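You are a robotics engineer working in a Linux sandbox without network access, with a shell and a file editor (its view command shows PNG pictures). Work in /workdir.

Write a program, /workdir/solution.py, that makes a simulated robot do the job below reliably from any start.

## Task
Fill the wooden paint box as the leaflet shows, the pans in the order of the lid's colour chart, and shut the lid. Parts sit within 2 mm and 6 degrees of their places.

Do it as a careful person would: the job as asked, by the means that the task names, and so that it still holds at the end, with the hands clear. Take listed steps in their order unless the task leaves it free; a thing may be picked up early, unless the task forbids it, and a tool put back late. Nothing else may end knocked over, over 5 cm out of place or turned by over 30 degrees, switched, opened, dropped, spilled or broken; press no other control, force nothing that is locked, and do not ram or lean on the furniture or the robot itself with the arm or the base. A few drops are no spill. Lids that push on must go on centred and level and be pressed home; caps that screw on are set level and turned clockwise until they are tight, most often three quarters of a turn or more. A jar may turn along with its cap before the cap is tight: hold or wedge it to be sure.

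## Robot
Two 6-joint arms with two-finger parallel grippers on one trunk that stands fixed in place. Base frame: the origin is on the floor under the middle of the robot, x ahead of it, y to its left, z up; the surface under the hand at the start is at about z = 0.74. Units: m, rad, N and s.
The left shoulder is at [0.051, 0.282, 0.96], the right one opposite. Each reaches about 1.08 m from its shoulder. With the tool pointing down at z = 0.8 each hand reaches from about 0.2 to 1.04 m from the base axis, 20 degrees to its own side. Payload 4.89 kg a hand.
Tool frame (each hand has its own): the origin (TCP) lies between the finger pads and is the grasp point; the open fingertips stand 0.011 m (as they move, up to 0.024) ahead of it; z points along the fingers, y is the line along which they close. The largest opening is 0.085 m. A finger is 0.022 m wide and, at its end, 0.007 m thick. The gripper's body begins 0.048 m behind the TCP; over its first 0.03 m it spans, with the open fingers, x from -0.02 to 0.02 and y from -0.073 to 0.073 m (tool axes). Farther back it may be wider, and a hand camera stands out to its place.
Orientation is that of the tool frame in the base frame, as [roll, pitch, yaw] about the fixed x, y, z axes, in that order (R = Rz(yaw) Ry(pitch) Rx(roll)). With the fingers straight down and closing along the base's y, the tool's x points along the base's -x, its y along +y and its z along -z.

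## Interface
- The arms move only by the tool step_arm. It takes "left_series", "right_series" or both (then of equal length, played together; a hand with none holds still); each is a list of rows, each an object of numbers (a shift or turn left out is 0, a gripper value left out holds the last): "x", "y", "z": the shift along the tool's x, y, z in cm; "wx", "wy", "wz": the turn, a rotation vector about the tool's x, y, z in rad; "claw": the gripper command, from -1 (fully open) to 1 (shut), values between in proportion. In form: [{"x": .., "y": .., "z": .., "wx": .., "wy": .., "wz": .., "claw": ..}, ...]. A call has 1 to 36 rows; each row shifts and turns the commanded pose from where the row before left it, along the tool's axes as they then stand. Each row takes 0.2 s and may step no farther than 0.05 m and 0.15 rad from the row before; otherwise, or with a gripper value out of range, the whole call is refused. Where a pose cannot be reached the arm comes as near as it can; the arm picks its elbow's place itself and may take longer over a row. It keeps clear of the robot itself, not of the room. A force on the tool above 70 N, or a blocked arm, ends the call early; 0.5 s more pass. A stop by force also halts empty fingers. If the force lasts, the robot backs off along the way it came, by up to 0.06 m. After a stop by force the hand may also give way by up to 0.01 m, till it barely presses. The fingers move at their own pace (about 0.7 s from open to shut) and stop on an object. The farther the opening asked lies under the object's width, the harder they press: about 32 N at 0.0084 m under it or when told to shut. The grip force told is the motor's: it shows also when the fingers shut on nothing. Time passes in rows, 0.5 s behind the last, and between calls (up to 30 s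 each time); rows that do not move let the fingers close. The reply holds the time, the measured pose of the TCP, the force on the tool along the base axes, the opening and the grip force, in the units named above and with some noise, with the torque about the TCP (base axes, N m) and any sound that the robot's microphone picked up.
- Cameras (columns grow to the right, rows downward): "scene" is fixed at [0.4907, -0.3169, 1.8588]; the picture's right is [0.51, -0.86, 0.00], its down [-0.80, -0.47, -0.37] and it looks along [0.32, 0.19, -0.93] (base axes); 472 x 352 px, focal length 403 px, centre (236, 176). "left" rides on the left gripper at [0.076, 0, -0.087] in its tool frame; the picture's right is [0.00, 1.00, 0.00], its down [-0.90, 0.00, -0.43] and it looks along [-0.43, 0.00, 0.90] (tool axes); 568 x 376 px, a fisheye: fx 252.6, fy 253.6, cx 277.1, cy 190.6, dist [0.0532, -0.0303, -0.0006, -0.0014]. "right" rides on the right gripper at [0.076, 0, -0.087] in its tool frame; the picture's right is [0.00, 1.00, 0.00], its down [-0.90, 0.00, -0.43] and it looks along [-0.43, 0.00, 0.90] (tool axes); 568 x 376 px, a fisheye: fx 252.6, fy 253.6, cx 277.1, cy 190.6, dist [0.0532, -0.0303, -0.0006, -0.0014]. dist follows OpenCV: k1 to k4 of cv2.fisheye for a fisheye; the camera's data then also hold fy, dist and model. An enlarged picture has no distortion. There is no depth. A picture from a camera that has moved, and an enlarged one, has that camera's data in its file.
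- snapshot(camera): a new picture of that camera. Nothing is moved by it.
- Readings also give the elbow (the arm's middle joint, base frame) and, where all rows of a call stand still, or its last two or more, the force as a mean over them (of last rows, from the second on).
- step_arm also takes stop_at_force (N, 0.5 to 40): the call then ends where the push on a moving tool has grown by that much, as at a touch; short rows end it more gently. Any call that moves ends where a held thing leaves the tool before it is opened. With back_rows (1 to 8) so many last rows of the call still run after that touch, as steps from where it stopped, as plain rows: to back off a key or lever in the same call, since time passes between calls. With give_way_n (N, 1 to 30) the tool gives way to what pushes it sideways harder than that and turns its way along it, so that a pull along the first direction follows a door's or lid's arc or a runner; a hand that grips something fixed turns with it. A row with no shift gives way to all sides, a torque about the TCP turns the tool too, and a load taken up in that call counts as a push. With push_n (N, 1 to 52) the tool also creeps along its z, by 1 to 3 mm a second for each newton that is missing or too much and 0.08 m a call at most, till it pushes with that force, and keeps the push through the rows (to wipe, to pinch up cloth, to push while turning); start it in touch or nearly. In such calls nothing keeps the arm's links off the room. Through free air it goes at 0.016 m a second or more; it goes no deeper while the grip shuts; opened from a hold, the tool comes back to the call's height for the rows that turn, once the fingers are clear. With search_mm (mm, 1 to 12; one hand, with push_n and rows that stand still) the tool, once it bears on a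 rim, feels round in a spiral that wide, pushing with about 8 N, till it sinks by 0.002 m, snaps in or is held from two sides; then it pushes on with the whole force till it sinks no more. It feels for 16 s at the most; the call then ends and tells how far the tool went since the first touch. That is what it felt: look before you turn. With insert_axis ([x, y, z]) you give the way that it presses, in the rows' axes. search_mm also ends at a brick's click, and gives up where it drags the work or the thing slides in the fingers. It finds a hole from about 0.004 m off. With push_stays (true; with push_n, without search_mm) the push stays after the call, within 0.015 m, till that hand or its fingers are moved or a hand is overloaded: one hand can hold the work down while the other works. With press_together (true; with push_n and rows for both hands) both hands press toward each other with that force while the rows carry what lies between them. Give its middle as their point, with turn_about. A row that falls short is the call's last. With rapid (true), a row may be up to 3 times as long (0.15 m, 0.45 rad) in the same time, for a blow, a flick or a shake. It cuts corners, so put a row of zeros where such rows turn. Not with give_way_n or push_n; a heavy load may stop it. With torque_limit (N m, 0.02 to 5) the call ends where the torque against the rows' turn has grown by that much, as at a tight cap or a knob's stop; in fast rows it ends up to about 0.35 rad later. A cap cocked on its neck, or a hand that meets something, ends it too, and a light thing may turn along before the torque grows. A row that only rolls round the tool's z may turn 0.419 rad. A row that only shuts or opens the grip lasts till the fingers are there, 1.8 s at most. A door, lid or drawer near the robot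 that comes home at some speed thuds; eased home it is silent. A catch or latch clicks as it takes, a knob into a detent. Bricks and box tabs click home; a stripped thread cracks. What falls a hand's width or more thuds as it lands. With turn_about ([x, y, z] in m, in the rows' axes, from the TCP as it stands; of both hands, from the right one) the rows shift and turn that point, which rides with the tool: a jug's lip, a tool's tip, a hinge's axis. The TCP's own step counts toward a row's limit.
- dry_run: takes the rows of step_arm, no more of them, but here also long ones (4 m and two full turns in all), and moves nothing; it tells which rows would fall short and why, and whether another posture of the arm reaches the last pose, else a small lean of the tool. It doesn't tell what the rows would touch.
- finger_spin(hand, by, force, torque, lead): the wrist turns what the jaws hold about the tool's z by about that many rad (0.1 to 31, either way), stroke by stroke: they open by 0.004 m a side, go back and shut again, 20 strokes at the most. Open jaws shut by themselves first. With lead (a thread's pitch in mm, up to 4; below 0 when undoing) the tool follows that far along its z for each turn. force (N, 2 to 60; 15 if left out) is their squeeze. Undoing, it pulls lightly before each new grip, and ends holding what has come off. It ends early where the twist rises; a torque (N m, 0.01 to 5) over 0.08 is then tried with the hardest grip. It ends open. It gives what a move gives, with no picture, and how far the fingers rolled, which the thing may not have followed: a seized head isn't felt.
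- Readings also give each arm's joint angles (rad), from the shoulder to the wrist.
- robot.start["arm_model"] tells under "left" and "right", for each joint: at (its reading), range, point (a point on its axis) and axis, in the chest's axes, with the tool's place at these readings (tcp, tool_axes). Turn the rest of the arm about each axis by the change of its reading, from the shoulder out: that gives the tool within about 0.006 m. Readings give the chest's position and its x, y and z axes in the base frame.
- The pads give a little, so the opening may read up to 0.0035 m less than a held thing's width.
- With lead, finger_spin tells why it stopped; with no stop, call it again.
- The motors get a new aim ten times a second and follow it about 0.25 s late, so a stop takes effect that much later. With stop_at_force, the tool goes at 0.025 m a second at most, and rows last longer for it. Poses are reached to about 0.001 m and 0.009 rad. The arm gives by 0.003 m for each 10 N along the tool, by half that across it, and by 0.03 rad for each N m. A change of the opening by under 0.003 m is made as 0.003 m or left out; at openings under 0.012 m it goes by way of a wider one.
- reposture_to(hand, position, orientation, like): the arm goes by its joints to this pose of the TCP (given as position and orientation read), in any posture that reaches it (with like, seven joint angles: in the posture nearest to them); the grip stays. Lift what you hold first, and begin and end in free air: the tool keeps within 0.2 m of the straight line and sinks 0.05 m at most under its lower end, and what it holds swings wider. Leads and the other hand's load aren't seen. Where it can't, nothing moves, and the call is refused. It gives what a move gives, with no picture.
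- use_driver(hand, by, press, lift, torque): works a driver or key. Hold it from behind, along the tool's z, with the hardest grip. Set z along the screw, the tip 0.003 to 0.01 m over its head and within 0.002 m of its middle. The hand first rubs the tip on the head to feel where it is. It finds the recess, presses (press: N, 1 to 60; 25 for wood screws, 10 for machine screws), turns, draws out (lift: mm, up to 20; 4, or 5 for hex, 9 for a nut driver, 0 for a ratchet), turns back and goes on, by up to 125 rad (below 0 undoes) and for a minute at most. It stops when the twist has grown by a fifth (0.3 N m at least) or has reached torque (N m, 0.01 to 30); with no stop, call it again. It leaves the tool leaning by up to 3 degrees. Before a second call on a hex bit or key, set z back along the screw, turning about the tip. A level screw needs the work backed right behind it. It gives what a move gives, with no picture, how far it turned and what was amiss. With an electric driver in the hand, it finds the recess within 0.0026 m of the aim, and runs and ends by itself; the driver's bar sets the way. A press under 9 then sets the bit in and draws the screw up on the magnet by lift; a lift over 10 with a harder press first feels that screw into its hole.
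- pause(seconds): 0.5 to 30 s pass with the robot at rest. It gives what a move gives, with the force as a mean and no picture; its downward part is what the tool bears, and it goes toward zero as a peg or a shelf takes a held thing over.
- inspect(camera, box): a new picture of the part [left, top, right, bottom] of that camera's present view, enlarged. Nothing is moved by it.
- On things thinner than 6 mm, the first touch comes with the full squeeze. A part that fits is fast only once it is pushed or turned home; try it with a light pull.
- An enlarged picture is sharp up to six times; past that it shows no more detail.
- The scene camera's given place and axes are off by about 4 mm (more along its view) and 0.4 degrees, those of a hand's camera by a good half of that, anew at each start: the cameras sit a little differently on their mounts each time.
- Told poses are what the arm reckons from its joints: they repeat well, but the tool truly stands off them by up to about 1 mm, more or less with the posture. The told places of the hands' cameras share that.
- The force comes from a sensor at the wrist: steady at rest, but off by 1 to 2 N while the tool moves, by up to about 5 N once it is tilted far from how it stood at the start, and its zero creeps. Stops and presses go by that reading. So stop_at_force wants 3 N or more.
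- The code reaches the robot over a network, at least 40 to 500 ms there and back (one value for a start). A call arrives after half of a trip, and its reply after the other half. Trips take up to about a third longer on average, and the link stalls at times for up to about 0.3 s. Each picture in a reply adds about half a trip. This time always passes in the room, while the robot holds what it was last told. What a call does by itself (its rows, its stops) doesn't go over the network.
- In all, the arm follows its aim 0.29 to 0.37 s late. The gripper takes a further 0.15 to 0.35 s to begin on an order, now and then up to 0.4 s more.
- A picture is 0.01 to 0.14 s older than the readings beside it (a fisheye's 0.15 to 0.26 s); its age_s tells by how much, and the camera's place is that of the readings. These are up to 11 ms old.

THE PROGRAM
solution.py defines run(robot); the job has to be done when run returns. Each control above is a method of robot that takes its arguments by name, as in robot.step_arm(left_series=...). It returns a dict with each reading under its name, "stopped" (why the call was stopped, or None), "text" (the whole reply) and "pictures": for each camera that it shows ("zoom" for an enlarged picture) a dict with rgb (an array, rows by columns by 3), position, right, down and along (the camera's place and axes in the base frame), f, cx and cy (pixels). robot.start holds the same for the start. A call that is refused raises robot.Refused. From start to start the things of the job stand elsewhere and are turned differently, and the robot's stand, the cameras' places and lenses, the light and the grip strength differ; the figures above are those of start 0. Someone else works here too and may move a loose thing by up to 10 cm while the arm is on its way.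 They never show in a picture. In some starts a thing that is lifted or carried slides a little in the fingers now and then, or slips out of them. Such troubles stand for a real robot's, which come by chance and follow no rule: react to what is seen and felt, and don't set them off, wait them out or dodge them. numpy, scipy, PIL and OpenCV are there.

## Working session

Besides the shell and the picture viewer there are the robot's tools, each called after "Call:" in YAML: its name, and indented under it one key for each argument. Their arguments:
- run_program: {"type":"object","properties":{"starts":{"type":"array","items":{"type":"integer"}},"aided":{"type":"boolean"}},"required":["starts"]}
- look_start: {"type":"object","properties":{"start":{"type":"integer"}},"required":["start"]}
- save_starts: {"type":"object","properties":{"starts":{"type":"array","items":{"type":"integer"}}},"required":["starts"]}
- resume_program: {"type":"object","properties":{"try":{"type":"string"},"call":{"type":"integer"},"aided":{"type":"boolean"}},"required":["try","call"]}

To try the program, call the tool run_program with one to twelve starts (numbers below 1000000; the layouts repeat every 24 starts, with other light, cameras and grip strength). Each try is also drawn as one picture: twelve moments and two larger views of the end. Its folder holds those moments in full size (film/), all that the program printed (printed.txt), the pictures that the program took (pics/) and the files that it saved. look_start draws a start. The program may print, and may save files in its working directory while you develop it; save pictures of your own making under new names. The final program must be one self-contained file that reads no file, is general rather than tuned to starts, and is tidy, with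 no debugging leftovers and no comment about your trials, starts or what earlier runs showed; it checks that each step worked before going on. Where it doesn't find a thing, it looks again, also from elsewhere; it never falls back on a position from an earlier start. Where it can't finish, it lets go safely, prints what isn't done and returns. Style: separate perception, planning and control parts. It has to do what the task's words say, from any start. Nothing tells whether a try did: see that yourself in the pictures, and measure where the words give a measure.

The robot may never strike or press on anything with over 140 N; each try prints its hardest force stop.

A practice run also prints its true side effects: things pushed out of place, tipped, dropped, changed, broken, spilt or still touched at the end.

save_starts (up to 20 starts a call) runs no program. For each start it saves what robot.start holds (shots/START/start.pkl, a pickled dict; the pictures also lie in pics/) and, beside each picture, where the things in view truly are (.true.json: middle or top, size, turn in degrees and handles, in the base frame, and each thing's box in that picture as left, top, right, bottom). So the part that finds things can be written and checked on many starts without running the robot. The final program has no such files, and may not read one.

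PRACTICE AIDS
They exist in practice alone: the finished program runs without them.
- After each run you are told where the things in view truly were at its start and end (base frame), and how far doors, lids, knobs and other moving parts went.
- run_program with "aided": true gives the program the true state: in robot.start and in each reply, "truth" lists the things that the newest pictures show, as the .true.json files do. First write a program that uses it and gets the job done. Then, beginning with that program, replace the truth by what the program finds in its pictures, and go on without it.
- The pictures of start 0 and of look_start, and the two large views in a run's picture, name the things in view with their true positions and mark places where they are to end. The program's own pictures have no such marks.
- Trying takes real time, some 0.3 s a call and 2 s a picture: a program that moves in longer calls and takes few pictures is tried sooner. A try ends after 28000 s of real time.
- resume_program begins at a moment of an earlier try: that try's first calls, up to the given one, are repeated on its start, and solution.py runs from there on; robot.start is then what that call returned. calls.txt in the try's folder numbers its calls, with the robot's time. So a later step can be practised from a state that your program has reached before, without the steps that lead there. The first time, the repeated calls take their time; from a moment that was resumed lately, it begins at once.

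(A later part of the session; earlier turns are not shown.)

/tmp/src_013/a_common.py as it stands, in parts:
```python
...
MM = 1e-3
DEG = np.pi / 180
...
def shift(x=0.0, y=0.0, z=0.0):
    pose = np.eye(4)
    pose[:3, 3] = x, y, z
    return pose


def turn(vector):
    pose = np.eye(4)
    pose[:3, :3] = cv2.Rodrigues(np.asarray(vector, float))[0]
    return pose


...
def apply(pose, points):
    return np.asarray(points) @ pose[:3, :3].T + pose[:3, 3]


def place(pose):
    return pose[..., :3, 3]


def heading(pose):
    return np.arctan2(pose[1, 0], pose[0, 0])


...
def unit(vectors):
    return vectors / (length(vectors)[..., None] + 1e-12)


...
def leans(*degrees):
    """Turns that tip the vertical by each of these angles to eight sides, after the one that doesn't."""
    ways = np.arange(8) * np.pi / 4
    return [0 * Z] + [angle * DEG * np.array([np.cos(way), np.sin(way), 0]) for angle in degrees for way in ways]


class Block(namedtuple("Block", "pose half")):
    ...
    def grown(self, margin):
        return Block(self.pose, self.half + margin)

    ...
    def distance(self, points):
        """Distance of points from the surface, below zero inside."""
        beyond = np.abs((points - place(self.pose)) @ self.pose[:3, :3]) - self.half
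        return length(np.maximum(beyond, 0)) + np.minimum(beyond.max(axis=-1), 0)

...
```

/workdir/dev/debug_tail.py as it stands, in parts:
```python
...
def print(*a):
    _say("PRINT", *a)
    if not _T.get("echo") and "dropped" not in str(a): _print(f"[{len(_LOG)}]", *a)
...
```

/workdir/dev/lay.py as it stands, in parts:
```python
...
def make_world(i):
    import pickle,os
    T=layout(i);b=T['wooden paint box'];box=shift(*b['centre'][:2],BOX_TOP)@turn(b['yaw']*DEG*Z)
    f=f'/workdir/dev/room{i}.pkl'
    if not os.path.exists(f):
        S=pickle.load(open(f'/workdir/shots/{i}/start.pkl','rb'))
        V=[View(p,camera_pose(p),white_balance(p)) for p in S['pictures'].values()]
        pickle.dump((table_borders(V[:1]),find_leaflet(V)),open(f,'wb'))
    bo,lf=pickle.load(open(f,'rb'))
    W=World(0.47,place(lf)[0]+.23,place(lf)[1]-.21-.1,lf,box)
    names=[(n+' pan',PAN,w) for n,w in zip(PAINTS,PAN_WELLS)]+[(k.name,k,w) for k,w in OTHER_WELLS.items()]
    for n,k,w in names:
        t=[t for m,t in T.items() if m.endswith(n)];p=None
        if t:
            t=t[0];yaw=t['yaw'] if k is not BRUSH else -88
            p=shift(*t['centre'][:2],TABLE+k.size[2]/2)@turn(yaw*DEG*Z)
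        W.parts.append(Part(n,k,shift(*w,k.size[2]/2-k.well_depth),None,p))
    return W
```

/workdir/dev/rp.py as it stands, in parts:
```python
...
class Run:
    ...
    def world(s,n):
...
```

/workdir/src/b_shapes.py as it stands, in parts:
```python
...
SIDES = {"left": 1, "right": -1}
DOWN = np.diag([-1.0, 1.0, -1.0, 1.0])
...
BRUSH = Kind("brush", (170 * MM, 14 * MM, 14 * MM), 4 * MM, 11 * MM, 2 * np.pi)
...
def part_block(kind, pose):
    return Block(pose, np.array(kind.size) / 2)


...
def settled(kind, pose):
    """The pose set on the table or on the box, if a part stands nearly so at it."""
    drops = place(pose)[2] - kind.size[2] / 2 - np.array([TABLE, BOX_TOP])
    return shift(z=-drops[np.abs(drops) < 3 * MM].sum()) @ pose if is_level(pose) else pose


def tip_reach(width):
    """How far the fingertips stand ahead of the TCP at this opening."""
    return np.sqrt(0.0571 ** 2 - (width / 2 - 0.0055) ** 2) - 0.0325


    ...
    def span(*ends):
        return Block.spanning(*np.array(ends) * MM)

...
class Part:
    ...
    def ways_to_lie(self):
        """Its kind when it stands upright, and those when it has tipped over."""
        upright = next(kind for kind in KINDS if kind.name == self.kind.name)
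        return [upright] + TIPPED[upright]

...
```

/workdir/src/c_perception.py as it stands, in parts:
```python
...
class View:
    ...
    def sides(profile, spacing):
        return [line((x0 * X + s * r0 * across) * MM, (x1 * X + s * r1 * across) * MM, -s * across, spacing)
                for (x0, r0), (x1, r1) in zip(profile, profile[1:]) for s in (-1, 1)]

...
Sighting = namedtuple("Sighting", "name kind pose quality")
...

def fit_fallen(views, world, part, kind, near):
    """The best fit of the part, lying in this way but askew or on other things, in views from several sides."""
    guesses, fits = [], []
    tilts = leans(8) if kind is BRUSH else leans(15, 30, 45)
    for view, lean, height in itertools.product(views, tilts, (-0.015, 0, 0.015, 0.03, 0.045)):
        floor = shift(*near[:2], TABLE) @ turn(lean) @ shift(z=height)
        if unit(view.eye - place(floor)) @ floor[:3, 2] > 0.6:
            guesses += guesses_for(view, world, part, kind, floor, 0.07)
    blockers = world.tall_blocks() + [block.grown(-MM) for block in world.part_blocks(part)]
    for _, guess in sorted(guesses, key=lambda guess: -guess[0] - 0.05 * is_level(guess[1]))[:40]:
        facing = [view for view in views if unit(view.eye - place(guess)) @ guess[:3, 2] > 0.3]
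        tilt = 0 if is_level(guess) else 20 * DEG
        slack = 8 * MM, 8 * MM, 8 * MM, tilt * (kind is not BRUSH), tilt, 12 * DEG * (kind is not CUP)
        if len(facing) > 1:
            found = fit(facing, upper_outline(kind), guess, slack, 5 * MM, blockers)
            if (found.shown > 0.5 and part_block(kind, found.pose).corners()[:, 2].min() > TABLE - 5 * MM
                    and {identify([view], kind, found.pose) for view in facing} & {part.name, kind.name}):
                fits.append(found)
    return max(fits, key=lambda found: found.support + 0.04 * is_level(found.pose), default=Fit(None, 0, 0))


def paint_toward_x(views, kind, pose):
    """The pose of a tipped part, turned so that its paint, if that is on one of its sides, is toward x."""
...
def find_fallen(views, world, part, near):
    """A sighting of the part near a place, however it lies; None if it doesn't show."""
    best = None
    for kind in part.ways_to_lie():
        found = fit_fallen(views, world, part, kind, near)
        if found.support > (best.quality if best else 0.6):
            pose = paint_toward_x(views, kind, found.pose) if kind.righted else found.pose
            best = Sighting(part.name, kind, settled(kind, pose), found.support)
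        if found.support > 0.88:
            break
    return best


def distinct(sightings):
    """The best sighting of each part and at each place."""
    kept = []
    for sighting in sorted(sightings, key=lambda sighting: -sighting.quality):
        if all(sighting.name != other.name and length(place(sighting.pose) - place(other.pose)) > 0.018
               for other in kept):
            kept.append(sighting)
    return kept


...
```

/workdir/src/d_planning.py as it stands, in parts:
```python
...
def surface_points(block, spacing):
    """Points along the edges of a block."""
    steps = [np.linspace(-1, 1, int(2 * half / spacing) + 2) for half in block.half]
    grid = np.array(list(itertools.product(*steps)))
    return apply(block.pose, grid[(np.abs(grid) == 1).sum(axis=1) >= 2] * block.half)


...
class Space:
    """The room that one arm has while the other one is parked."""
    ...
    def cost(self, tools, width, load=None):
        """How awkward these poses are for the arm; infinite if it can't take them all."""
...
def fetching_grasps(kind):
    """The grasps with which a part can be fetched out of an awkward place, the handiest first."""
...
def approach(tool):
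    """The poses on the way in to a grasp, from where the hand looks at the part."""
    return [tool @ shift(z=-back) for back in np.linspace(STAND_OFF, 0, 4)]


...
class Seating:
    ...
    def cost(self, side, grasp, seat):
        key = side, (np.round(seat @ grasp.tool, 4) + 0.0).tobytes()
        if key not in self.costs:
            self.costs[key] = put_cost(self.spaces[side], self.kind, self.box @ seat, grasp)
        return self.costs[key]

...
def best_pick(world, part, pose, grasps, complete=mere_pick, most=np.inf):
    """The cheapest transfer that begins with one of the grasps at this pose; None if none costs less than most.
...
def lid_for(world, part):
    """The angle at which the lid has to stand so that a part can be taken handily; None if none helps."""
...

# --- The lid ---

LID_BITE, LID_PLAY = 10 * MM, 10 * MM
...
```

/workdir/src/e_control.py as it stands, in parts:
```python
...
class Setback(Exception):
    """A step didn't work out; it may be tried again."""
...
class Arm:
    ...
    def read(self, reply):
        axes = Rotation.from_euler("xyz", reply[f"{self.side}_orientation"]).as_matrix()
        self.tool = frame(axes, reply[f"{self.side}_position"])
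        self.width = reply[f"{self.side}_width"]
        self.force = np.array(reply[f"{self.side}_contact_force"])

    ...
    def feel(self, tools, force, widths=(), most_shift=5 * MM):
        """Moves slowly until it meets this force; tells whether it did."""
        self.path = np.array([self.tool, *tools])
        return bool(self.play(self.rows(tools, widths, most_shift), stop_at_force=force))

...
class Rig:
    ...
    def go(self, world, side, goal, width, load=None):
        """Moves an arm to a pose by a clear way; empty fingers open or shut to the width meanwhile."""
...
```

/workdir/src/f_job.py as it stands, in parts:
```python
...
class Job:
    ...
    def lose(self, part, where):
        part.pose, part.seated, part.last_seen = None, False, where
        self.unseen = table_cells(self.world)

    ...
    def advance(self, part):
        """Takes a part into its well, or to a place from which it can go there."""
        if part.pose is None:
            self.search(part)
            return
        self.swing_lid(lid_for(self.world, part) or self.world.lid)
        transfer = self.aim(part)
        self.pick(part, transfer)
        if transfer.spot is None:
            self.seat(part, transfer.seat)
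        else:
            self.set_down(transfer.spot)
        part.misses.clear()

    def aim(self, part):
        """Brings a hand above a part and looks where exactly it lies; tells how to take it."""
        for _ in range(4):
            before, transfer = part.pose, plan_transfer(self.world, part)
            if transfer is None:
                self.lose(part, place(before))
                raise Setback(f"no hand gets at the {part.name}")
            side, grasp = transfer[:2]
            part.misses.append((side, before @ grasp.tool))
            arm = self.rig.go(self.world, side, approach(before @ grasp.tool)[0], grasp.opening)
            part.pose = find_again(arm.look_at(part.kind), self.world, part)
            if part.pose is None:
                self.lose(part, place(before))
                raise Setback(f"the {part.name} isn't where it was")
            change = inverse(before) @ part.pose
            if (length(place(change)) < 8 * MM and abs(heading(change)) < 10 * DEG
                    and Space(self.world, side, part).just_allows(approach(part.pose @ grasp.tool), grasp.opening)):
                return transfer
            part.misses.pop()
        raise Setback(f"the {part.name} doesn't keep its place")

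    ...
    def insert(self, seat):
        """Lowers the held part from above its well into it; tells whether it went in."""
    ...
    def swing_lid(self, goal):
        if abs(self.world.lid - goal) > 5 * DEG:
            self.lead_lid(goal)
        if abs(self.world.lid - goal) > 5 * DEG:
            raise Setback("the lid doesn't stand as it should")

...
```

Call:
run_program:
  starts: [8,16,17,20]
  aided: true

```text
start 8: the program ran to its end; ended at 1584 s after 573 calls; force stops 0; side effects: none; picture: runs/014_start8/film.png
truly, at the start (base frame, m): wooden paint box middle [0.845, -0.084, 0.751], turned 10.0 degrees; large green pan middle [0.614, 0.166, 0.748], turned -21.0 degrees; large red pan middle [0.569, -0.118, 0.748], turned 158.0 degrees; large blue pan middle [0.737, 0.09, 0.748], turned -84.0 degrees; large yellow pan middle [0.563, 0.249, 0.748], turned 129.0 degrees; large black pan middle [0.555, 0.033, 0.748], turned -176.0 degrees; large pink pan middle [0.886, 0.169, 0.748], turned 32.0 degrees; large brown pan middle [0.711, -0.305, 0.748], turned 60.0 degrees; large teal pan middle [0.657, -0.423, 0.748], turned -152.0 degrees; large orange pan middle [0.61, -0.359, 0.748], turned -45.0 degrees; large purple pan middle [0.647, -0.071, 0.748], turned 29.0 degrees; steel water cup middle [0.725, -0.232, 0.751], turned -158.0 degrees; white wax block middle [0.824, 0.197, 0.747], turned 35.0 degrees; travel brush middle [0.813, -0.327, 0.747], turned 172.0 degrees; paint box lid middle [0.821, 0.059, 0.824], turned to 125.0 degrees (shut 0.0, open 125.0)
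truly, at the end (base frame, m): wooden paint box middle [0.845, -0.084, 0.751], turned 10.0 degrees; large green pan middle [0.818, -0.103, 0.763], turned 10.0 degrees; large red pan middle [0.807, -0.042, 0.763], turned -170.0 degrees; large blue pan middle [0.757, -0.113, 0.763], turned -170.0 degrees; large yellow pan middle [0.747, -0.052, 0.763], turned -170.0 degrees; large black pan middle [0.88, -0.092, 0.763], turned -170.0 degrees; large pink pan middle [0.838, -0.036, 0.763], turned 9.0 degrees; large brown pan middle [0.848, -0.097, 0.763], turned 10.0 degrees; large orange pan middle [0.777, -0.047, 0.763], turned 10.0 degrees; large purple pan middle [0.868, -0.031, 0.763], turned 10.0 degrees; steel water cup middle [0.919, -0.024, 0.761], turned -38.0 degrees; white wax block middle [0.929, -0.084, 0.764], turned 10.0 degrees; travel brush middle [0.855, -0.145, 0.765], turned -80.0 degrees
truly, parts that move: paint box lid turns from 0 (shut) to 125 (open) degrees: 125 at the start, -0 to 125 on the way, -0 at the end
[355] Trying again: the wax block isn't where it was.
[392] Trying again: the wax block isn't where it was.
[400] Trying again: the wax block isn't where it was.
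[574] The box is filled and shut.
cpu 435s sim 1584s calls 574

start 16: the program ran to its end; ended at 1607 s after 591 calls; force stops 0; side effects: none; picture: runs/014_start16/film.png
truly, at the start (base frame, m): wooden paint box middle [0.915, 0.128, 0.751], turned -1.0 degrees; large green pan middle [0.735, 0.36, 0.748], turned -63.0 degrees; large red pan middle [0.488, 0.237, 0.748], turned -21.0 degrees; large blue pan middle [0.726, 0.157, 0.748], turned -104.0 degrees; large yellow pan middle [0.746, -0.04, 0.748], turned 92.0 degrees; large black pan middle [0.74, 0.435, 0.748], turned -132.0 degrees; large pink pan middle [0.747, 0.063, 0.748], turned -69.0 degrees; large brown pan middle [0.768, -0.103, 0.748], turned -166.0 degrees; large teal pan middle [0.619, 0.059, 0.748], turned -148.0 degrees; large orange pan middle [0.76, -0.26, 0.748], turned -65.0 degrees; large purple pan middle [0.689, -0.137, 0.748], turned 169.0 degrees; steel water cup middle [0.588, -0.131, 0.751], turned -94.0 degrees; white wax block middle [0.68, 0.291, 0.747], turned 125.0 degrees; travel brush middle [0.849, -0.12, 0.747], turned 151.0 degrees; paint box lid middle [0.918, 0.272, 0.824], turned to 125.0 degrees (shut 0.0, open 125.0)
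truly, at the end (base frame, m): wooden paint box middle [0.915, 0.128, 0.751], turned -1.0 degrees; large green pan middle [0.885, 0.115, 0.763], turned -1.0 degrees; large black pan middle [0.947, 0.113, 0.763], turned 179.0 degrees; large brown pan middle [0.916, 0.114, 0.763], turned 179.0 degrees; large purple pan middle [0.948, 0.175, 0.763], turned 179.0 degrees; steel water cup middle [0.999, 0.172, 0.761], turned -47.0 degrees; white wax block middle [0.998, 0.112, 0.764], turned -1.0 degrees; travel brush middle [0.914, 0.066, 0.765], turned -91.0 degrees
truly, parts that move: paint box lid turns from 0 (shut) to 125 (open) degrees: 125 at the start, -0 to 125 on the way, -0 at the end
[254] Trying again: the black pan isn't where it was.
[592] The box is filled and shut.
cpu 398s sim 1607s calls 592

start 17: the program ran to its end; ended at 1939 s after 635 calls; force stops 0; side effects: none; picture: runs/014_start17/film.png
truly, at the start (base frame, m): wooden paint box middle [0.872, -0.135, 0.751], turned 15.0 degrees; large green pan middle [0.748, 0.251, 0.748], turned 40.0 degrees; large red pan middle [0.534, 0.004, 0.748], turned -25.0 degrees; large blue pan middle [0.62, 0.12, 0.748], turned 37.0 degrees; large yellow pan middle [0.685, 0.243, 0.748], turned -47.0 degrees; large black pan middle [0.608, 0.043, 0.748], turned 10.0 degrees; large pink pan middle [0.826, 0.19, 0.748], turned -14.0 degrees; large brown pan middle [0.697, 0.027, 0.748], turned -174.0 degrees; large teal pan middle [0.767, -0.359, 0.748], turned -167.0 degrees; large orange pan middle [0.696, -0.371, 0.748], turned -48.0 degrees; large purple pan middle [0.731, -0.289, 0.748], turned 165.0 degrees; steel water cup middle [0.691, -0.213, 0.751], turned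 171.0 degrees; white wax block middle [0.58, -0.133, 0.747], turned -5.0 degrees; travel brush middle [0.827, -0.401, 0.747], turned 143.0 degrees; paint box lid middle [0.835, 0.005, 0.824], turned to 125.0 degrees (shut 0.0, open 125.0)
truly, at the end (base frame, m): wooden paint box middle [0.87, -0.138, 0.751], turned 15.0 degrees; large green pan middle [0.844, -0.159, 0.763], turned 15.0 degrees; large red pan middle [0.828, -0.099, 0.763], turned 15.0 degrees; large blue pan middle [0.785, -0.175, 0.763], turned 15.0 degrees; large yellow pan middle [0.769, -0.115, 0.763], turned -165.0 degrees; large black pan middle [0.904, -0.143, 0.763], turned 15.0 degrees; large pink pan middle [0.858, -0.091, 0.763], turned 15.0 degrees; large brown pan middle [0.875, -0.151, 0.763], turned -165.0 degrees; large teal pan middle [0.815, -0.167, 0.763], turned -165.0 degrees; large orange pan middle [0.799, -0.107, 0.763], turned 15.0 degrees; large purple pan middle [0.888, -0.083, 0.763], turned -165.0 degrees; steel water cup middle [0.938, -0.072, 0.761], turned 32.0 degrees; white wax block middle [0.953, -0.13, 0.764], turned 15.0 degrees; travel brush middle [0.881, -0.232, 0.747], turned 68.0 degrees
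truly, parts that move: paint box lid turns from 0 (shut) to 125 (open) degrees: 125 at the start, 125 to 125 on the way, 125 at the end
[32] Trying again: the yellow pan isn't where it was.
[573] Trying again: no hand gets at the brush.
[579] Trying again: no hand gets at the brush.
[585] Trying again: no hand gets at the brush.
[592] Trying again: no hand gets at the brush.
[598] Trying again: no hand gets at the brush.
[604] Trying again: no hand gets at the brush.
[610] Trying again: no hand gets at the brush.
[616] Trying again: no hand gets at the brush.
[623] Trying again: no hand gets at the brush.
[629] Trying again: no hand gets at the brush.
[635] Giving up: a step failed time and again.
[636] Not done: the brush isn't in its place; the lid isn't shut.
cpu 739s sim 1938s calls 636

start 20: the program ran to its end; ended at 2058 s after 602 calls; force stops 0; side effects: none; picture: runs/014_start20/film.png
truly, at the start (base frame, m): wooden paint box middle [0.81, -0.02, 0.751], turned -90.0 degrees; large green pan middle [0.654, 0.152, 0.748], turned -115.0 degrees; large red pan middle [0.842, 0.3, 0.748], turned 81.0 degrees; large blue pan middle [0.651, 0.016, 0.748], turned 174.0 degrees; large yellow pan middle [0.766, 0.141, 0.748], turned 173.0 degrees; large black pan middle [0.62, -0.119, 0.748], turned -124.0 degrees; large pink pan middle [0.874, 0.223, 0.748], turned 163.0 degrees; large brown pan middle [0.686, -0.276, 0.748], turned 89.0 degrees; large teal pan middle [0.757, -0.277, 0.748], turned 5.0 degrees; large orange pan middle [0.826, -0.299, 0.748], turned 85.0 degrees; large purple pan middle [0.93, -0.264, 0.748], turned -6.0 degrees; steel water cup middle [0.699, -0.185, 0.751], turned -148.0 degrees; white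 wax block middle [0.845, 0.155, 0.747], turned -120.0 degrees; travel brush middle [0.877, -0.255, 0.747], turned 158.0 degrees; paint box leaflet middle [1.092, -0.333, 0.873], turned -82.0 degrees
truly, at the end (base frame, m): wooden paint box middle [0.81, -0.02, 0.751], turned -89.0 degrees; large green pan middle [0.796, 0.01, 0.763], turned -89.0 degrees; large red pan middle [0.858, 0.011, 0.763], turned -89.0 degrees; large blue pan middle [0.795, 0.072, 0.763], turned 91.0 degrees; large yellow pan middle [0.857, 0.073, 0.763], turned 91.0 degrees; large black pan middle [0.797, -0.052, 0.763], turned -90.0 degrees; large pink pan middle [0.859, -0.02, 0.763], turned 91.0 degrees; large brown pan middle [0.796, -0.021, 0.763], turned 91.0 degrees; large teal pan middle [0.796, 0.041, 0.763], turned 91.0 degrees; large orange pan middle [0.858, 0.042, 0.763], turned 91.0 degrees; large purple pan middle [0.859, -0.051, 0.763], turned -89.0 degrees; steel water cup middle [0.857, -0.102, 0.761], turned -80.0 degrees; white wax block middle [0.798, -0.104, 0.764], turned 90.0 degrees; travel brush middle [0.768, -0.057, 0.769], turned 154.0 degrees
truly, parts that move: paint box lid turns from 0 (shut) to 125 (open) degrees: 125 at the start, 125 to 125 on the way, 125 at the end
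[66] Trying again: a part slipped out of the fingers.
[347] Trying again: the wax block isn't where it was.
[540] Trying again: no hand gets at the brush.
[546] Trying again: no hand gets at the brush.
[553] Trying again: no hand gets at the brush.
[559] Trying again: no hand gets at the brush.
[565] Trying again: no hand gets at the brush.
[571] Trying again: no hand gets at the brush.
[577] Trying again: no hand gets at the brush.
[584] Trying again: no hand gets at the brush.
[590] Trying again: no hand gets at the brush.
[596] Trying again: no hand gets at the brush.
[602] Giving up: a step failed time and again.
[603] Not done: the brush isn't in its place; the lid isn't shut.
cpu 703s sim 2058s calls 603
```

```bash
cd /workdir; cat > dev/drops.sh <<'E'
#!/bin/bash
for r in "$@"; do echo == $r; grep -E "DROP|PRINT|find_fallen|PICK.*(right$|fetch)|heard" $r/trace.txt | grep -v "again: dropped" | sed -E "s/sup [0-9. ]+max [0-9.]+//; s/array//; s/from \[[^]]*\] //; s/'//g; s/ +/ /g; s/ [0-9]+s\]/]/; s/PRINT Trying again:/!/" | cut -c1-150; done
E
chmod +x dev/drops.sh; dev/drops.sh runs/014_*
```

```text
== runs/014_start16
[39] DROP yellow pan to (([-97., 32., 8.]), abs, [0.818, 0.161, 0.77], yaw, 173.0, tilt, 0)
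[48] find_fallen [26. 38. 16.] q1.00 818.4,161.1,770.0@172.7 tilt 0
[83] DROP red pan to (([-145., 57., -14.]), abs, [0.771, 0.187, 0.748], yaw, -12.0, tilt, 0)
[108] DROP pink pan to (([-63., 4., 8.]), abs, [0.852, 0.133, 0.77], yaw, -16.0, tilt, 0)
[118] find_fallen [26. 38. 16.] q0.99 852.4,133.1,770.0@164.5 tilt 0
[153] DROP blue pan to (([-111., 1., 8.]), abs, [0.804, 0.131, 0.77], yaw, -167.0, tilt, 0)
[162] find_fallen [26. 38. 16.] q1.00 804.6,130.3,770.0@13.3 tilt 0
[184] DROP teal pan to (([-57., -15., 9.]), abs, [0.858, 0.113, 0.771], yaw, 91.0, tilt, 90)
[193] find_fallen [16. 38. 26.] q1.00 860.1,112.4,769.9@2.8 tilt 15
[195] PICK teal pan left tilt 0 w38 o50 fetch
[205] PICK teal pan left tilt 45 w38 o50 right
[254] ! the black pan isnt where it was.
[265] DROP black pan to (([-13., -5., 17.]), abs, [0.902, 0.123, 0.779], yaw, -173.0, tilt, 0)
[273] find_fallen [26. 38. 16.] q0.98 902.3,123.1,778.7@6.7 tilt 0
[295] DROP wax block to (([-10., 15., 16.]), abs, [0.906, 0.143, 0.778], yaw, 168.0, tilt, 0)
[304] find_fallen [42. 24. 14.] q0.98 905.4,143.1,777.3@167.6 tilt 0
[313] DROP wax block to (([-7., 15., 12.]), abs, [0.909, 0.143, 0.774], yaw, -180.0, tilt, 28)
[321] find_fallen [42. 24. 14.] q1.00 909.6,142.9,773.3@179.4 tilt 25
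[323] PICK wax block left tilt 0 w42 o54 fetch
[340] DROP wax block to (([-138., 2., -1.]), abs, [0.778, 0.132, 0.761], yaw, -6.0, tilt, 90)
[350] find_fallen [14. 24. 42.] q1.00 778.4,131.7,761.0@-6.5 tilt 0
[352] PICK wax block left tilt 0 w24 o36 fetch
[362] PICK wax block left tilt 35 w24 o36 right
[392] DROP water cup to (([-46., -51., 14.]), abs, [0.869, 0.077, 0.776], yaw, -71.0, tilt, 21)
[401] find_fallen [44. 44. 22.] q0.92 869.8,76.4,775.0@3.6 tilt 19
[404] PICK water cup right tilt 10 w44 o56 fetch
[422] DROP water cup to (([-133., -6., 0.]), abs, [0.783, 0.124, 0.762], yaw, -71.0, tilt, 46)
[431] find_fallen [44. 44. 22.] q0.93 782.8,124.0,761.7@0.0 tilt 45
[434] PICK water cup right tilt 0 w44 o56 fetch
[452] DROP water cup to (([-72., 24., 19.]), abs, [0.844, 0.153, 0.781], yaw, -56.0, tilt, 24)
[462] find_fallen [44. 44. 22.] q0.97 844.4,152.9,780.1@-2.4 tilt 22
[464] PICK water cup left tilt 0 w44 o56 fetch
[481] DROP water cup to (([-132., 20., 1.]), abs, [0.784, 0.15, 0.763], yaw, -70.0, tilt, 51)
[490] find_fallen [44. 44. 22.] q0.95 784.3,149.6,761.6@0.1 tilt 49
[493] PICK water cup right tilt 0 w44 o56 fetch
[525] DROP brush to (([ -56., -166., -15.]), abs, [0.856, -0.037, 0.747], yaw, -107.0, tilt, 90)
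[538] DROP brush to (([-10., -81., 7.]), abs, [0.904, 0.047, 0.769], yaw, -92.0, tilt, 90)
[546] find_fallen [170. 14. 14.] q0.87 903.9,46.8,769.0@-2.0 tilt 0
[556] DROP brush to (([-13., -77., 7.]), abs, [0.901, 0.051, 0.769], yaw, -91.0, tilt, 90)
[563] find_fallen [170. 14. 14.] q0.82 901.1,49.7,769.0@-0.3 tilt 0
[586] heard: click
[592] PRINT The box is filled and shut.
== runs/014_start17
[32] ! the yellow pan isnt where it was.
[57] DROP orange pan to (([-115., -22., 8.]), abs, [0.768, -0.186, 0.77], yaw, -7.0, tilt, 0)
[66] find_fallen [26. 38. 16.] q0.99 767.6,-186.1,770.0@172.9 tilt 0
[103] DROP pink pan to (([-137., 321., -14.]), abs, [0.655, 0.138, 0.748], yaw, 26.0, tilt, 0)
[129] DROP purple pan to (([-188., -70., -14.]), abs, [0.708, -0.253, 0.748], yaw, 24.0, tilt, 180)
[138] find_fallen [26. 38. 16.] q1.00 708.1,-253.0,748.0@-156.3 tilt 0
[140] PICK purple pan right tilt 0 w26 o38 fetch
[150] PICK purple pan right tilt 45 w38 o50 right
[160] PICK purple pan right tilt 45 w38 o50 right
[190] DROP blue pan to (([-141., 29., -9.]), abs, [0.728, -0.146, 0.753], yaw, 32.0, tilt, 90)
[199] find_fallen [16. 38. 26.] q1.00 728.1,-145.7,753.0@-154.8 tilt 0
[201] PICK blue pan right tilt 45 w38 o50 right
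[245] DROP green pan to (([-76., 17., 17.]), abs, [0.793, -0.141, 0.779], yaw, 18.0, tilt, 0)
[255] find_fallen [26. 38. 16.] q0.99 792.9,-140.9,778.7@18.5 tilt 0
[278] DROP brown pan to (([-87., -19., 17.]), abs, [0.791, -0.179, 0.779], yaw, -164.0, tilt, 0)
[287] find_fallen [26. 38. 16.] q0.99 791.5,-178.7,778.6@16.4 tilt 0
[309] DROP black pan to (([-67., 12., 17.]), abs, [0.802, -0.144, 0.779], yaw, 19.0, tilt, 0)
[318] find_fallen [26. 38. 16.] q1.00 802.4,-144.2,778.5@19.5 tilt 0
[340] DROP wax block to (([-100., 34., 16.]), abs, [0.765, -0.131, 0.778], yaw, 7.0, tilt, 0)
[350] find_fallen [42. 24. 14.] q1.00 765.0,-130.9,776.8@6.1 tilt 2
[352] PICK wax block right tilt 0 w42 o54 fetch
[369] DROP wax block to (([-93., 41., 16.]), abs, [0.77, -0.122, 0.778], yaw, -7.0, tilt, 0)
[378] find_fallen [42. 24. 14.] q0.95 769.8,-122.3,777.0@-6.9 tilt 16
[380] PICK wax block right tilt 0 w42 o54 fetch
[397] DROP wax block to (([-27., 14., 12.]), abs, [0.84, -0.131, 0.774], yaw, 15.0, tilt, 28)
[406] find_fallen [42. 24. 14.] q0.93 839.8,-130.2,772.5@13.9 tilt 22
[408] PICK wax block right tilt 0 w42 o54 fetch
[438] DROP water cup to (([-136., 15., -1.]), abs, [0.735, -0.159, 0.761], yaw, -142.0, tilt, 40)
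[447] find_fallen [44. 44. 22.] q0.92 735.3,-159.3,761.1@-0.8 tilt 38
[449] PICK water cup right tilt 0 w44 o56 fetch
[466] DROP water cup to (([34., 39., 20.]), abs, [0.893, -0.091, 0.782], yaw, -115.0, tilt, 0)
[475] find_fallen [44. 44. 22.] q0.78 892.5,-91.0,781.6@-0.0 tilt 0
[484] DROP water cup to (([21., 46., 20.]), abs, [0.879, -0.088, 0.782], yaw, -103.0, tilt, 0)
[491] find_fallen [44. 44. 22.] q0.83 879.3,-88.5,781.6@0.5 tilt 2
[493] PICK water cup right tilt 0 w44 o56 fetch
[510] DROP water cup to (([-50., 25., 19.]), abs, [0.815, -0.127, 0.781], yaw, -43.0, tilt, 26)
[520] find_fallen [44. 44. 22.] q0.94 815.6,-127.1,780.2@-0.7 tilt 25
[522] PICK water cup right tilt 0 w44 o56 fetch
[553] DROP brush to (([ -28., -137., -15.]), abs, [0.879, -0.277, 0.747], yaw, -79.0, tilt, 90)
[566] DROP brush to (([-14., -94., -15.]), abs, [0.881, -0.232, 0.747], yaw, 68.0, tilt, 90)
[573] find_fallen [170. 14. 14.] q0.64 881.3,-233.2,747.0@17.1 tilt 0
[573] ! no hand gets at the brush.
[579] find_fallen [170. 14. 14.] q0.63 881.8,-233.5,747.0@17.6 tilt 0
[579] ! no hand gets at the brush.
[585] find_fallen [170. 14. 14.] q0.62 881.1,-232.8,747.0@16.7 tilt 0
[585] ! no hand gets at the brush.
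[592] find_fallen [170. 14. 14.] q0.70 881.4,-232.7,747.0@17.0 tilt 0
[592] ! no hand gets at the brush.
[598] find_fallen [170. 14. 14.] q0.69 881.3,-232.7,747.0@16.8 tilt 0
[598] ! no hand gets at the brush.
[604] find_fallen [170. 14. 14.] q0.63 881.4,-233.2,747.0@17.2 tilt 0
[604] ! no hand gets at the brush.
[610] find_fallen [170. 14. 14.] q0.67 881.8,-233.5,747.0@17.4 tilt 0
[610] ! no hand gets at the brush.
[616] find_fallen [170. 14. 14.] q0.65 881.2,-233.2,747.0@17.2 tilt 0
[616] ! no hand gets at the brush.
[623] find_fallen [170. 14. 14.] q0.71 881.1,-232.5,747.0@16.9 tilt 0
[623] ! no hand gets at the brush.
[629] find_fallen [170. 14. 14.] q0.69 881.1,-232.8,747.0@16.8 tilt 0
[629] ! no hand gets at the brush.
[635] find_fallen [170. 14. 14.] q0.65 881.3,-233.1,747.0@17.0 tilt 0
[635] PRINT Giving up: a step failed time and again.
[636] PRINT Not done: the brush isnt in its place; the lid isnt shut.
== runs/014_start20
[39] DROP yellow pan to (([-166., -6., -14.]), abs, [0.804, 0.144, 0.748], yaw, -94.0, tilt, 180)
[48] find_fallen [26. 38. 16.] q0.98 803.9,143.2,748.0@-94.2 tilt 0
[51] PICK yellow pan left tilt 45 w38 o50 right
[61] PICK yellow pan left tilt 45 w38 o50 right
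[66] ! a part slipped out of the fingers.
[119] DROP pink pan to (([-140., 38., -14.]), abs, [0.848, 0.119, 0.748], yaw, 97.0, tilt, 0)
[145] DROP purple pan to (([142., 20., -9.]), abs, [0.83, -0.163, 0.753], yaw, 82.0, tilt, 90)
[154] find_fallen [16. 38. 26.] q1.00 830.3,-163.7,753.0@8.5 tilt 0
[156] PICK purple pan right tilt 0 w16 o28 fetch
[166] PICK purple pan right tilt 45 w38 o50 right
[197] DROP blue pan to (([-91., -21., 7.]), abs, [0.789, 0.07, 0.769], yaw, 99.0, tilt, 11)
[206] find_fallen [26. 38. 16.] q0.97 789.6,70.0,768.7@98.9 tilt 13
[208] PICK blue pan left tilt 0 w26 o38 fetch
[239] DROP teal pan to (([140., -44., -14.]), abs, [0.766, -0.161, 0.748], yaw, 69.0, tilt, 0)
[264] DROP green pan to (([-37., -15., 11.]), abs, [0.795, 0.016, 0.773], yaw, -140.0, tilt, 31)
[273] find_fallen [26. 38. 16.] q1.00 795.7,12.8,771.4@57.2 tilt 31
[275] PICK green pan right tilt 20 w38 o50 fetch
[322] DROP black pan to (([ 41., -57., 8.]), abs, [0.752, -0.063, 0.77], yaw, -101.0, tilt, 0)
[331] find_fallen [26. 38. 16.] q0.99 751.7,-64.4,770.0@79.3 tilt 0
[347] ! the wax block isnt where it was.
[351] PICK wax block left tilt 10 w42 o54 fetch
[369] DROP wax block to (([ -38., -119., -15.]), abs, [0.69, 0.016, 0.747], yaw, -119.0, tilt, 0)
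[381] DROP wax block to (([ 22., -66., 7.]), abs, [0.743, -0.044, 0.769], yaw, -14.0, tilt, 0)
[388] find_fallen [42. 24. 14.] q1.00 742.6,-45.3,769.0@165.6 tilt 0
[397] DROP wax block to (([ 63., -37., 12.]), abs, [0.772, -0.085, 0.774], yaw, 31.0, tilt, 13)
[404] find_fallen [42. 24. 14.] q0.96 772.3,-86.3,773.0@32.0 tilt 0
[427] DROP water cup to (([143., -70., -11.]), abs, [0.742, -0.165, 0.751], yaw, -91.0, tilt, 0)
[439] DROP water cup to (([133., -53., 0.]), abs, [0.759, -0.154, 0.762], yaw, -104.0, tilt, 44)
[446] find_fallen [44. 44. 22.] q0.91 758.6,-155.0,762.1@0.4 tilt 43
[448] PICK water cup right tilt 0 w44 o56 fetch
[465] DROP water cup to (([ 90., -55., 11.]), abs, [0.757, -0.111, 0.773], yaw, -68.0, tilt, 0)
[474] find_fallen [44. 44. 22.] q0.86 756.6,-111.2,773.0@0.0 tilt 0
[483] DROP water cup to (([ 86., -13., 20.]), abs, [0.799, -0.107, 0.782], yaw, -50.0, tilt, 0)
[490] find_fallen [44. 44. 22.] q0.92 798.8,-107.4,782.5@-0.0 tilt 0
[513] DROP brush to (([ 79., -20., 16.]), abs, [0.792, -0.1, 0.778], yaw, 98.0, tilt, 90)
[522] find_fallen [170. 14. 14.] q0.75 792.0,-101.4,778.3@-89.7 tilt 0
[533] DROP brush to (([ 35., -43., 7.]), abs, [0.768, -0.057, 0.769], yaw, 154.0, tilt, 90)
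[540] find_fallen [170. 14. 14.] q0.79 769.5,-57.1,769.0@-90.3 tilt 0
[540] ! no hand gets at the brush.
[546] find_fallen [170. 14. 14.] q0.82 769.2,-57.1,769.0@-90.3 tilt 0
[546] ! no hand gets at the brush.
[553] find_fallen [170. 14. 14.] q0.81 769.1,-57.2,769.0@-90.3 tilt 0
[553] ! no hand gets at the brush.
[559] find_fallen [170. 14. 14.] q0.82 769.1,-57.2,769.0@-90.3 tilt 0
[559] ! no hand gets at the brush.
[565] find_fallen [170. 14. 14.] q0.77 768.9,-57.0,769.0@-90.2 tilt 0
[565] ! no hand gets at the brush.
[571] find_fallen [170. 14. 14.] q0.81 769.3,-57.2,769.0@-90.4 tilt 0
[571] ! no hand gets at the brush.
[577] find_fallen [170. 14. 14.] q0.82 769.2,-57.1,769.0@-90.3 tilt 0
[577] ! no hand gets at the brush.
[584] find_fallen [170. 14. 14.] q0.82 769.3,-57.0,769.0@-90.3 tilt 0
[584] ! no hand gets at the brush.
[590] find_fallen [170. 14. 14.] q0.79 769.3,-57.1,769.0@-90.4 tilt 0
[590] ! no hand gets at the brush.
[596] find_fallen [170. 14. 14.] q0.78 768.9,-57.2,769.0@-90.3 tilt 0
[596] ! no hand gets at the brush.
[602] find_fallen [170. 14. 14.] q0.79 769.4,-57.1,769.0@-90.2 tilt 0
[602] PRINT Giving up: a step failed time and again.
[603] PRINT Not done: the brush isnt in its place; the lid isnt shut.
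== runs/014_start8
[39] DROP yellow pan to (([-143., 61., -14.]), abs, [0.694, -0.049, 0.748], yaw, -169.0, tilt, 0)
[65] DROP orange pan to (([-104., -12., 7.]), abs, [0.745, -0.114, 0.769], yaw, -3.0, tilt, 14)
[74] find_fallen [26. 38. 16.] q0.96 745.5,-113.1,769.2@-2.7 tilt 15
[76] PICK orange pan right tilt 0 w38 o50 fetch
[106] DROP red pan to (([-88., 39., 17.]), abs, [0.752, -0.06, 0.779], yaw, -176.0, tilt, 0)
[115] find_fallen [26. 38. 16.] q0.97 752.0,-59.2,778.7@4.1 tilt 0
[131] PICK pink pan left tilt 20 w26 o38 fetch
[176] DROP blue pan to (([-244., 69., -14.]), abs, [0.593, -0.058, 0.748], yaw, 146.0, tilt, 180)
[185] find_fallen [26. 38. 16.] q0.98 593.0,-58.4,748.0@146.3 tilt 0
[187] PICK blue pan left tilt 45 w38 o50 right
[198] PICK blue pan right tilt 45 w38 o50 right
[254] DROP brown pan to (([-149., -174., -14.]), abs, [0.728, -0.28, 0.748], yaw, 57.0, tilt, 0)
[279] DROP black pan to (([-67., 11., 15.]), abs, [0.778, -0.084, 0.777], yaw, -170.0, tilt, 25)
[288] find_fallen [26. 38. 16.] q1.00 778.6,-83.7,776.6@10.4 tilt 25
[290] PICK black pan right tilt 0 w26 o38 fetch
[320] DROP wax block to (([-111., 18., 12.]), abs, [0.733, -0.085, 0.774], yaw, 14.0, tilt, 21)
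[329] find_fallen [42. 24. 14.] q0.95 732.9,-84.2,773.0@13.5 tilt 18
[332] PICK wax block left tilt 0 w42 o54 fetch
[350] DROP wax block to (([-138., -13., -4.]), abs, [0.712, -0.12, 0.758], yaw, 40.0, tilt, 37)
[355] ! the wax block isnt where it was.
[361] find_fallen [42. 24. 14.] q1.00 712.1,-119.9,757.4@39.6 tilt 37
[363] PICK wax block right tilt 0 w24 o36 fetch
[380] DROP wax block to (([-25., -12., 16.]), abs, [0.823, -0.1, 0.778], yaw, 22.0, tilt, 0)
[389] find_fallen [14. 24. 42.] q0.68 722.5,-232.9,760.4@-120.8 tilt 62
[392] ! the wax block isnt where it was.
[398] find_fallen [14. 24. 42.] q0.75 722.6,-236.7,758.4@-80.2 tilt 55
[400] ! the wax block isnt where it was.
[406] find_fallen None
[416] find_fallen [42. 24. 14.] q0.98 822.9,-99.5,777.6@21.8 tilt 0
[438] DROP water cup to (([26., -0., 20.]), abs, [0.872, -0.079, 0.782], yaw, -115.0, tilt, 0)
[447] find_fallen [44. 44. 22.] q0.85 871.8,-78.3,782.2@0.0 tilt 0
[456] DROP water cup to (([67., 35., 11.]), abs, [0.906, -0.037, 0.773], yaw, -95.0, tilt, 0)
[463] find_fallen [44. 44. 22.] q0.93 905.3,-36.1,773.0@0.0 tilt 0
[472] DROP water cup to (([66., 37., 11.]), abs, [0.905, -0.036, 0.773], yaw, -94.0, tilt, 0)
[479] find_fallen [44. 44. 22.] q0.90 904.4,-35.8,773.0@-0.0 tilt 0
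[488] DROP water cup to (([82., 46., -1.]), abs, [0.919, -0.024, 0.761], yaw, -38.0, tilt, 0)
[496] find_fallen [44. 44. 22.] q0.85 918.9,-23.7,762.0@0.0 tilt 0
[506] DROP brush to (([ -24., -131., -15.]), abs, [0.844, -0.216, 0.747], yaw, 82.0, tilt, 90)
[519] DROP brush to (([ -3., -120., -15.]), abs, [0.863, -0.202, 0.747], yaw, -83.0, tilt, 90)
[526] find_fallen None
[538] DROP brush to (([ -2., -78., 7.]), abs, [0.857, -0.16, 0.769], yaw, -81.0, tilt, 90)
[545] find_fallen [170. 14. 14.] q0.87 857.2,-160.7,769.0@9.3 tilt 0
[568] heard: click
[574] PRINT The box is filled and shut.
```

```bash
cd /workdir && cat > /tmp/e.py <<'E'
import sys;sys.path.insert(0,'/workdir/dev');from ed import Ed
with Ed('src/c_perception.py') as e:
    e.rep('''def fit_fallen(views, world, part, kind, near):
    """The best fit of the part, lying in this way but askew or on other things, in views from several sides."""
    guesses, fits = [], []
    tilts = leans(8) if kind is BRUSH else leans(15, 30, 45)
''','''def fit_fallen(views, world, part, near, kind, tilts):
    """The best fit of the part as of this kind, at any height and about so tilted, in views from several sides."""
    guesses, fits = [], []
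''')
    e.span("    best = None\n    for kind in part.ways_to_lie():","def distinct(",'''    best, askew = None, leans(8) if part.kind is BRUSH else leans(15, 30, 45)
    for tilts, kind in itertools.product((leans(), askew), part.ways_to_lie()):
        found = fit_fallen(views, world, part, near, kind, tilts)
        if found.support > max(best.quality if best else 0, 0.85 if kind.righted else 0.6):
            pose = paint_toward_x(views, kind, found.pose) if kind.righted else found.pose
            best = Sighting(part.name, kind, settled(kind, pose), found.support)
        if found.support > 0.95:
            break
    return best


''')
with Ed('src/d_planning.py') as e:
    e.rep('''# --- The lid ---
''','''def roomier_moves(world, part):
    """Short level moves, clear of other things, after which the fingers get round a part; the best first."""
    others, found = Space(world, "left", part).low[:-1], []
    for far, way in itertools.product((0.02, 0.04), heading(part.pose) + np.arange(8) * np.pi / 4):
        move = far * np.array([np.cos(way), np.sin(way), 0])
        swept = surface_points(part_block(part.kind, part.pose).grown(-2 * MM), 8 * MM)
        swept = swept[:, None] + np.linspace(0.2 * move, move, 5)
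        if all(block.distance(swept).min() > 0 for block in others):
            pick = best_pick(world, part, shift(*0.7 * move) @ part.pose, fetching_grasps(part.kind))
            found += [(pick.cost + 50 * far, move)] if pick else []
    return [move for _, move in sorted(found, key=lambda entry: entry[0])]


def plan_drag(world, part):
    """An arm, the pose at which its shut fingertips touch a hemmed-in part's top, and the move that frees it."""
    top = apply(part.pose, part.kind.size[2] / 2 * Z)
    for move in roomier_moves(world, part):
        spot = shift(*top + 4 * MM * unit(move)) @ turn(heading(part.pose) * Z)
        for lean, quarters, side in itertools.product(leans(15, 30, 45), range(4), SIDES):
            tool = spot @ turn(lean) @ turn(quarters * np.pi / 2 * Z) @ DOWN @ shift(z=-tip_reach(0))
            if Space(world, side, part).cost([*approach(tool), shift(*move) @ tool], 0) < 4:
                return side, tool, move
    return None


# --- The lid ---
''')
with Ed('src/f_job.py') as e:
    e.rep('''        self.swing_lid(lid_for(self.world, part) or self.world.lid)
''','''        lid = lid_for(self.world, part)
        if lid is None:
            self.drag_out(part)
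            return
        self.swing_lid(lid)
''')
    e.rep('''                self.lose(part, place(before))
                raise Setback(f"no hand gets at the {part.name}")
''','''                raise Setback(f"no hand gets at the {part.name}")
''')
    e.rep('''    def aim(self, part):''','''    def drag_out(self, part):
        """Draws a part that the fingers can't get round into the open, with their tips on top of it."""
        drag, where = plan_drag(self.world, part), place(part.pose)
        if drag is None:
            self.lose(part, where)
            raise Setback(f"no hand gets at the {part.name}")
        side, tool, move = drag
        arm = self.rig.go(self.world, side, approach(tool)[0], 0)
        self.lose(part, where + move)
        arm.move([tool @ shift(z=-0.01)], most_shift=0.012)
        arm.feel([tool @ shift(z=3 * MM)], 4, most_shift=MM)
        arm.feel([shift(*move - 0.5 * MM * Z) @ arm.tool], 15, most_shift=2 * MM)
        arm.move(approach(arm.tool)[:1], most_shift=0.012)

    def aim(self, part):''')
E
python3 /tmp/e.py; export OMP_NUM_THREADS=1 OPENBLAS_NUM_THREADS=1; cat > /tmp/a.py <<'E'
import time,sys
for f in 'a_common b_shapes c_perception d_planning'.split(): exec(open(f'/workdir/src/{f}.py').read())
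exec(open('/workdir/dev/lay.py').read())
for i in range(24):
  out=[]
  for pose in (shift(-.014,-.0925,-.015),shift(.035,-.042,.007),shift(-.125,0,-.015)@turn(np.pi/2*Z),shift(0,.017,.007)):
    t=time.time();W=make_world(i)
    for p in W.parts[:12]: p.seated=True
    p=W.parts[12];p.pose=W.box@pose
    l=lid_for(W,p)
    d=plan_drag(W,p) if l is None else None
    out.append(f"{'pick' if l else d and (d[0][0],round(np.arccos(-d[1][2,2])/DEG),(d[2]@W.box[:3,:2]/MM).round().astype(int).tolist())} {time.time()-t:.0f}s")
  print(i,*out,sep=' | ')
E
python3 /tmp/a.py; cat runs/014_start17/calls.txt | sed -n 562,568p; cat runs/014_start20/calls.txt | sed -n 530,534p
```

```text
0 | ('r', 15, [0, -40]) 1s | ('l', 15, [-28, -28]) 1s | ('l', 15, [-40, 0]) 3s | None 1s
1 | ('l', 15, [0, -40]) 3s | ('r', 0, [-28, -28]) 2s | ('l', 15, [-40, 0]) 2s | None 2s
2 | ('r', 15, [0, -40]) 2s | ('r', 0, [0, -40]) 1s | ('l', 15, [-40, 0]) 3s | None 1s
3 | ('l', 15, [0, -40]) 2s | ('l', 0, [0, -40]) 2s | ('l', 15, [-40, 0]) 3s | None 2s
4 | ('r', 15, [0, -40]) 1s | ('r', 0, [-28, -28]) 1s | ('l', 15, [-40, 0]) 3s | None 1s
5 | ('l', 15, [0, -40]) 3s | ('l', 0, [-28, -28]) 2s | ('l', 15, [-40, 0]) 2s | None 2s
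6 | ('l', 15, [0, -40]) 2s | ('r', 0, [-28, -28]) 2s | ('r', 30, [-40, 0]) 1s | None 2s
7 | ('r', 15, [0, -40]) 2s | ('l', 0, [0, -40]) 2s | ('l', 15, [-40, 0]) 3s | None 2s
8 | ('r', 15, [0, -40]) 1s | ('r', 0, [-28, -28]) 1s | ('l', 15, [-40, 0]) 3s | None 1s
9 | ('l', 15, [0, -40]) 3s | ('l', 0, [-28, -28]) 2s | ('l', 15, [-40, 0]) 2s | None 2s
10 | ('r', 15, [0, -40]) 2s | ('l', 15, [-28, -28]) 1s | ('l', 15, [-40, 0]) 3s | None 1s
11 | ('l', 15, [0, -40]) 3s | ('l', 0, [-28, -28]) 2s | ('l', 15, [-40, 0]) 2s | None 2s
12 | ('l', 15, [0, -40]) 3s | ('l', 0, [28, -28]) 2s | ('l', 15, [-40, 0]) 2s | None 2s
13 | ('l', 15, [0, -40]) 3s | ('l', 0, [-28, -28]) 2s | ('l', 15, [-40, 0]) 3s | None 2s
14 | ('r', 15, [-28, -28]) 1s | ('r', 15, [-28, -28]) 1s | ('l', 15, [-40, 0]) 3s | None 1s
15 | ('r', 15, [0, -40]) 2s | ('r', 0, [28, -28]) 1s | ('l', 15, [-40, 0]) 3s | None 1s
16 | ('r', 30, [0, -40]) 2s | ('l', 15, [-28, -28]) 1s | ('l', 15, [-40, 0]) 2s | None 1s
17 | ('r', 15, [0, -40]) 1s | ('r', 0, [-28, -28]) 1s | ('l', 15, [-40, 0]) 3s | None 1s
18 | ('l', 15, [0, -40]) 2s | ('l', 0, [-28, -28]) 2s | ('l', 15, [-40, 0]) 3s | None 1s
19 | ('l', 15, [0, -40]) 2s | ('l', 0, [0, -40]) 1s | ('r', 15, [-40, 0]) 2s | None 1s
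20 | ('l', 15, [0, -40]) 3s | ('l', 0, [28, -28]) 2s | ('l', 15, [-40, 0]) 2s | None 2s
21 | None 2s | ('r', 0, [-28, -28]) 1s | ('r', 15, [-40, 0]) 2s | None 2s
22 | ('l', 15, [0, -40]) 3s | ('l', 0, [-28, -28]) 2s | ('l', 15, [-40, 0]) 3s | None 2s
23 | ('r', 30, [0, -40]) 2s | ('l', 15, [-28, -28]) 1s | ('l', 15, [-40, 0]) 3s | None 1s
562 1450.3 s step_arm
563 1452.6 s step_arm
564 1454.3 s pause
565 1454.4 s snapshot
566 1456.0 s step_arm
567 1457.9 s step_arm
568 1458.1 s snapshot
530 1545.9 s step_arm
531 1547.9 s pause
532 1548.4 s snapshot
533 1550.4 s step_arm
534 1552.9 s step_arm
```

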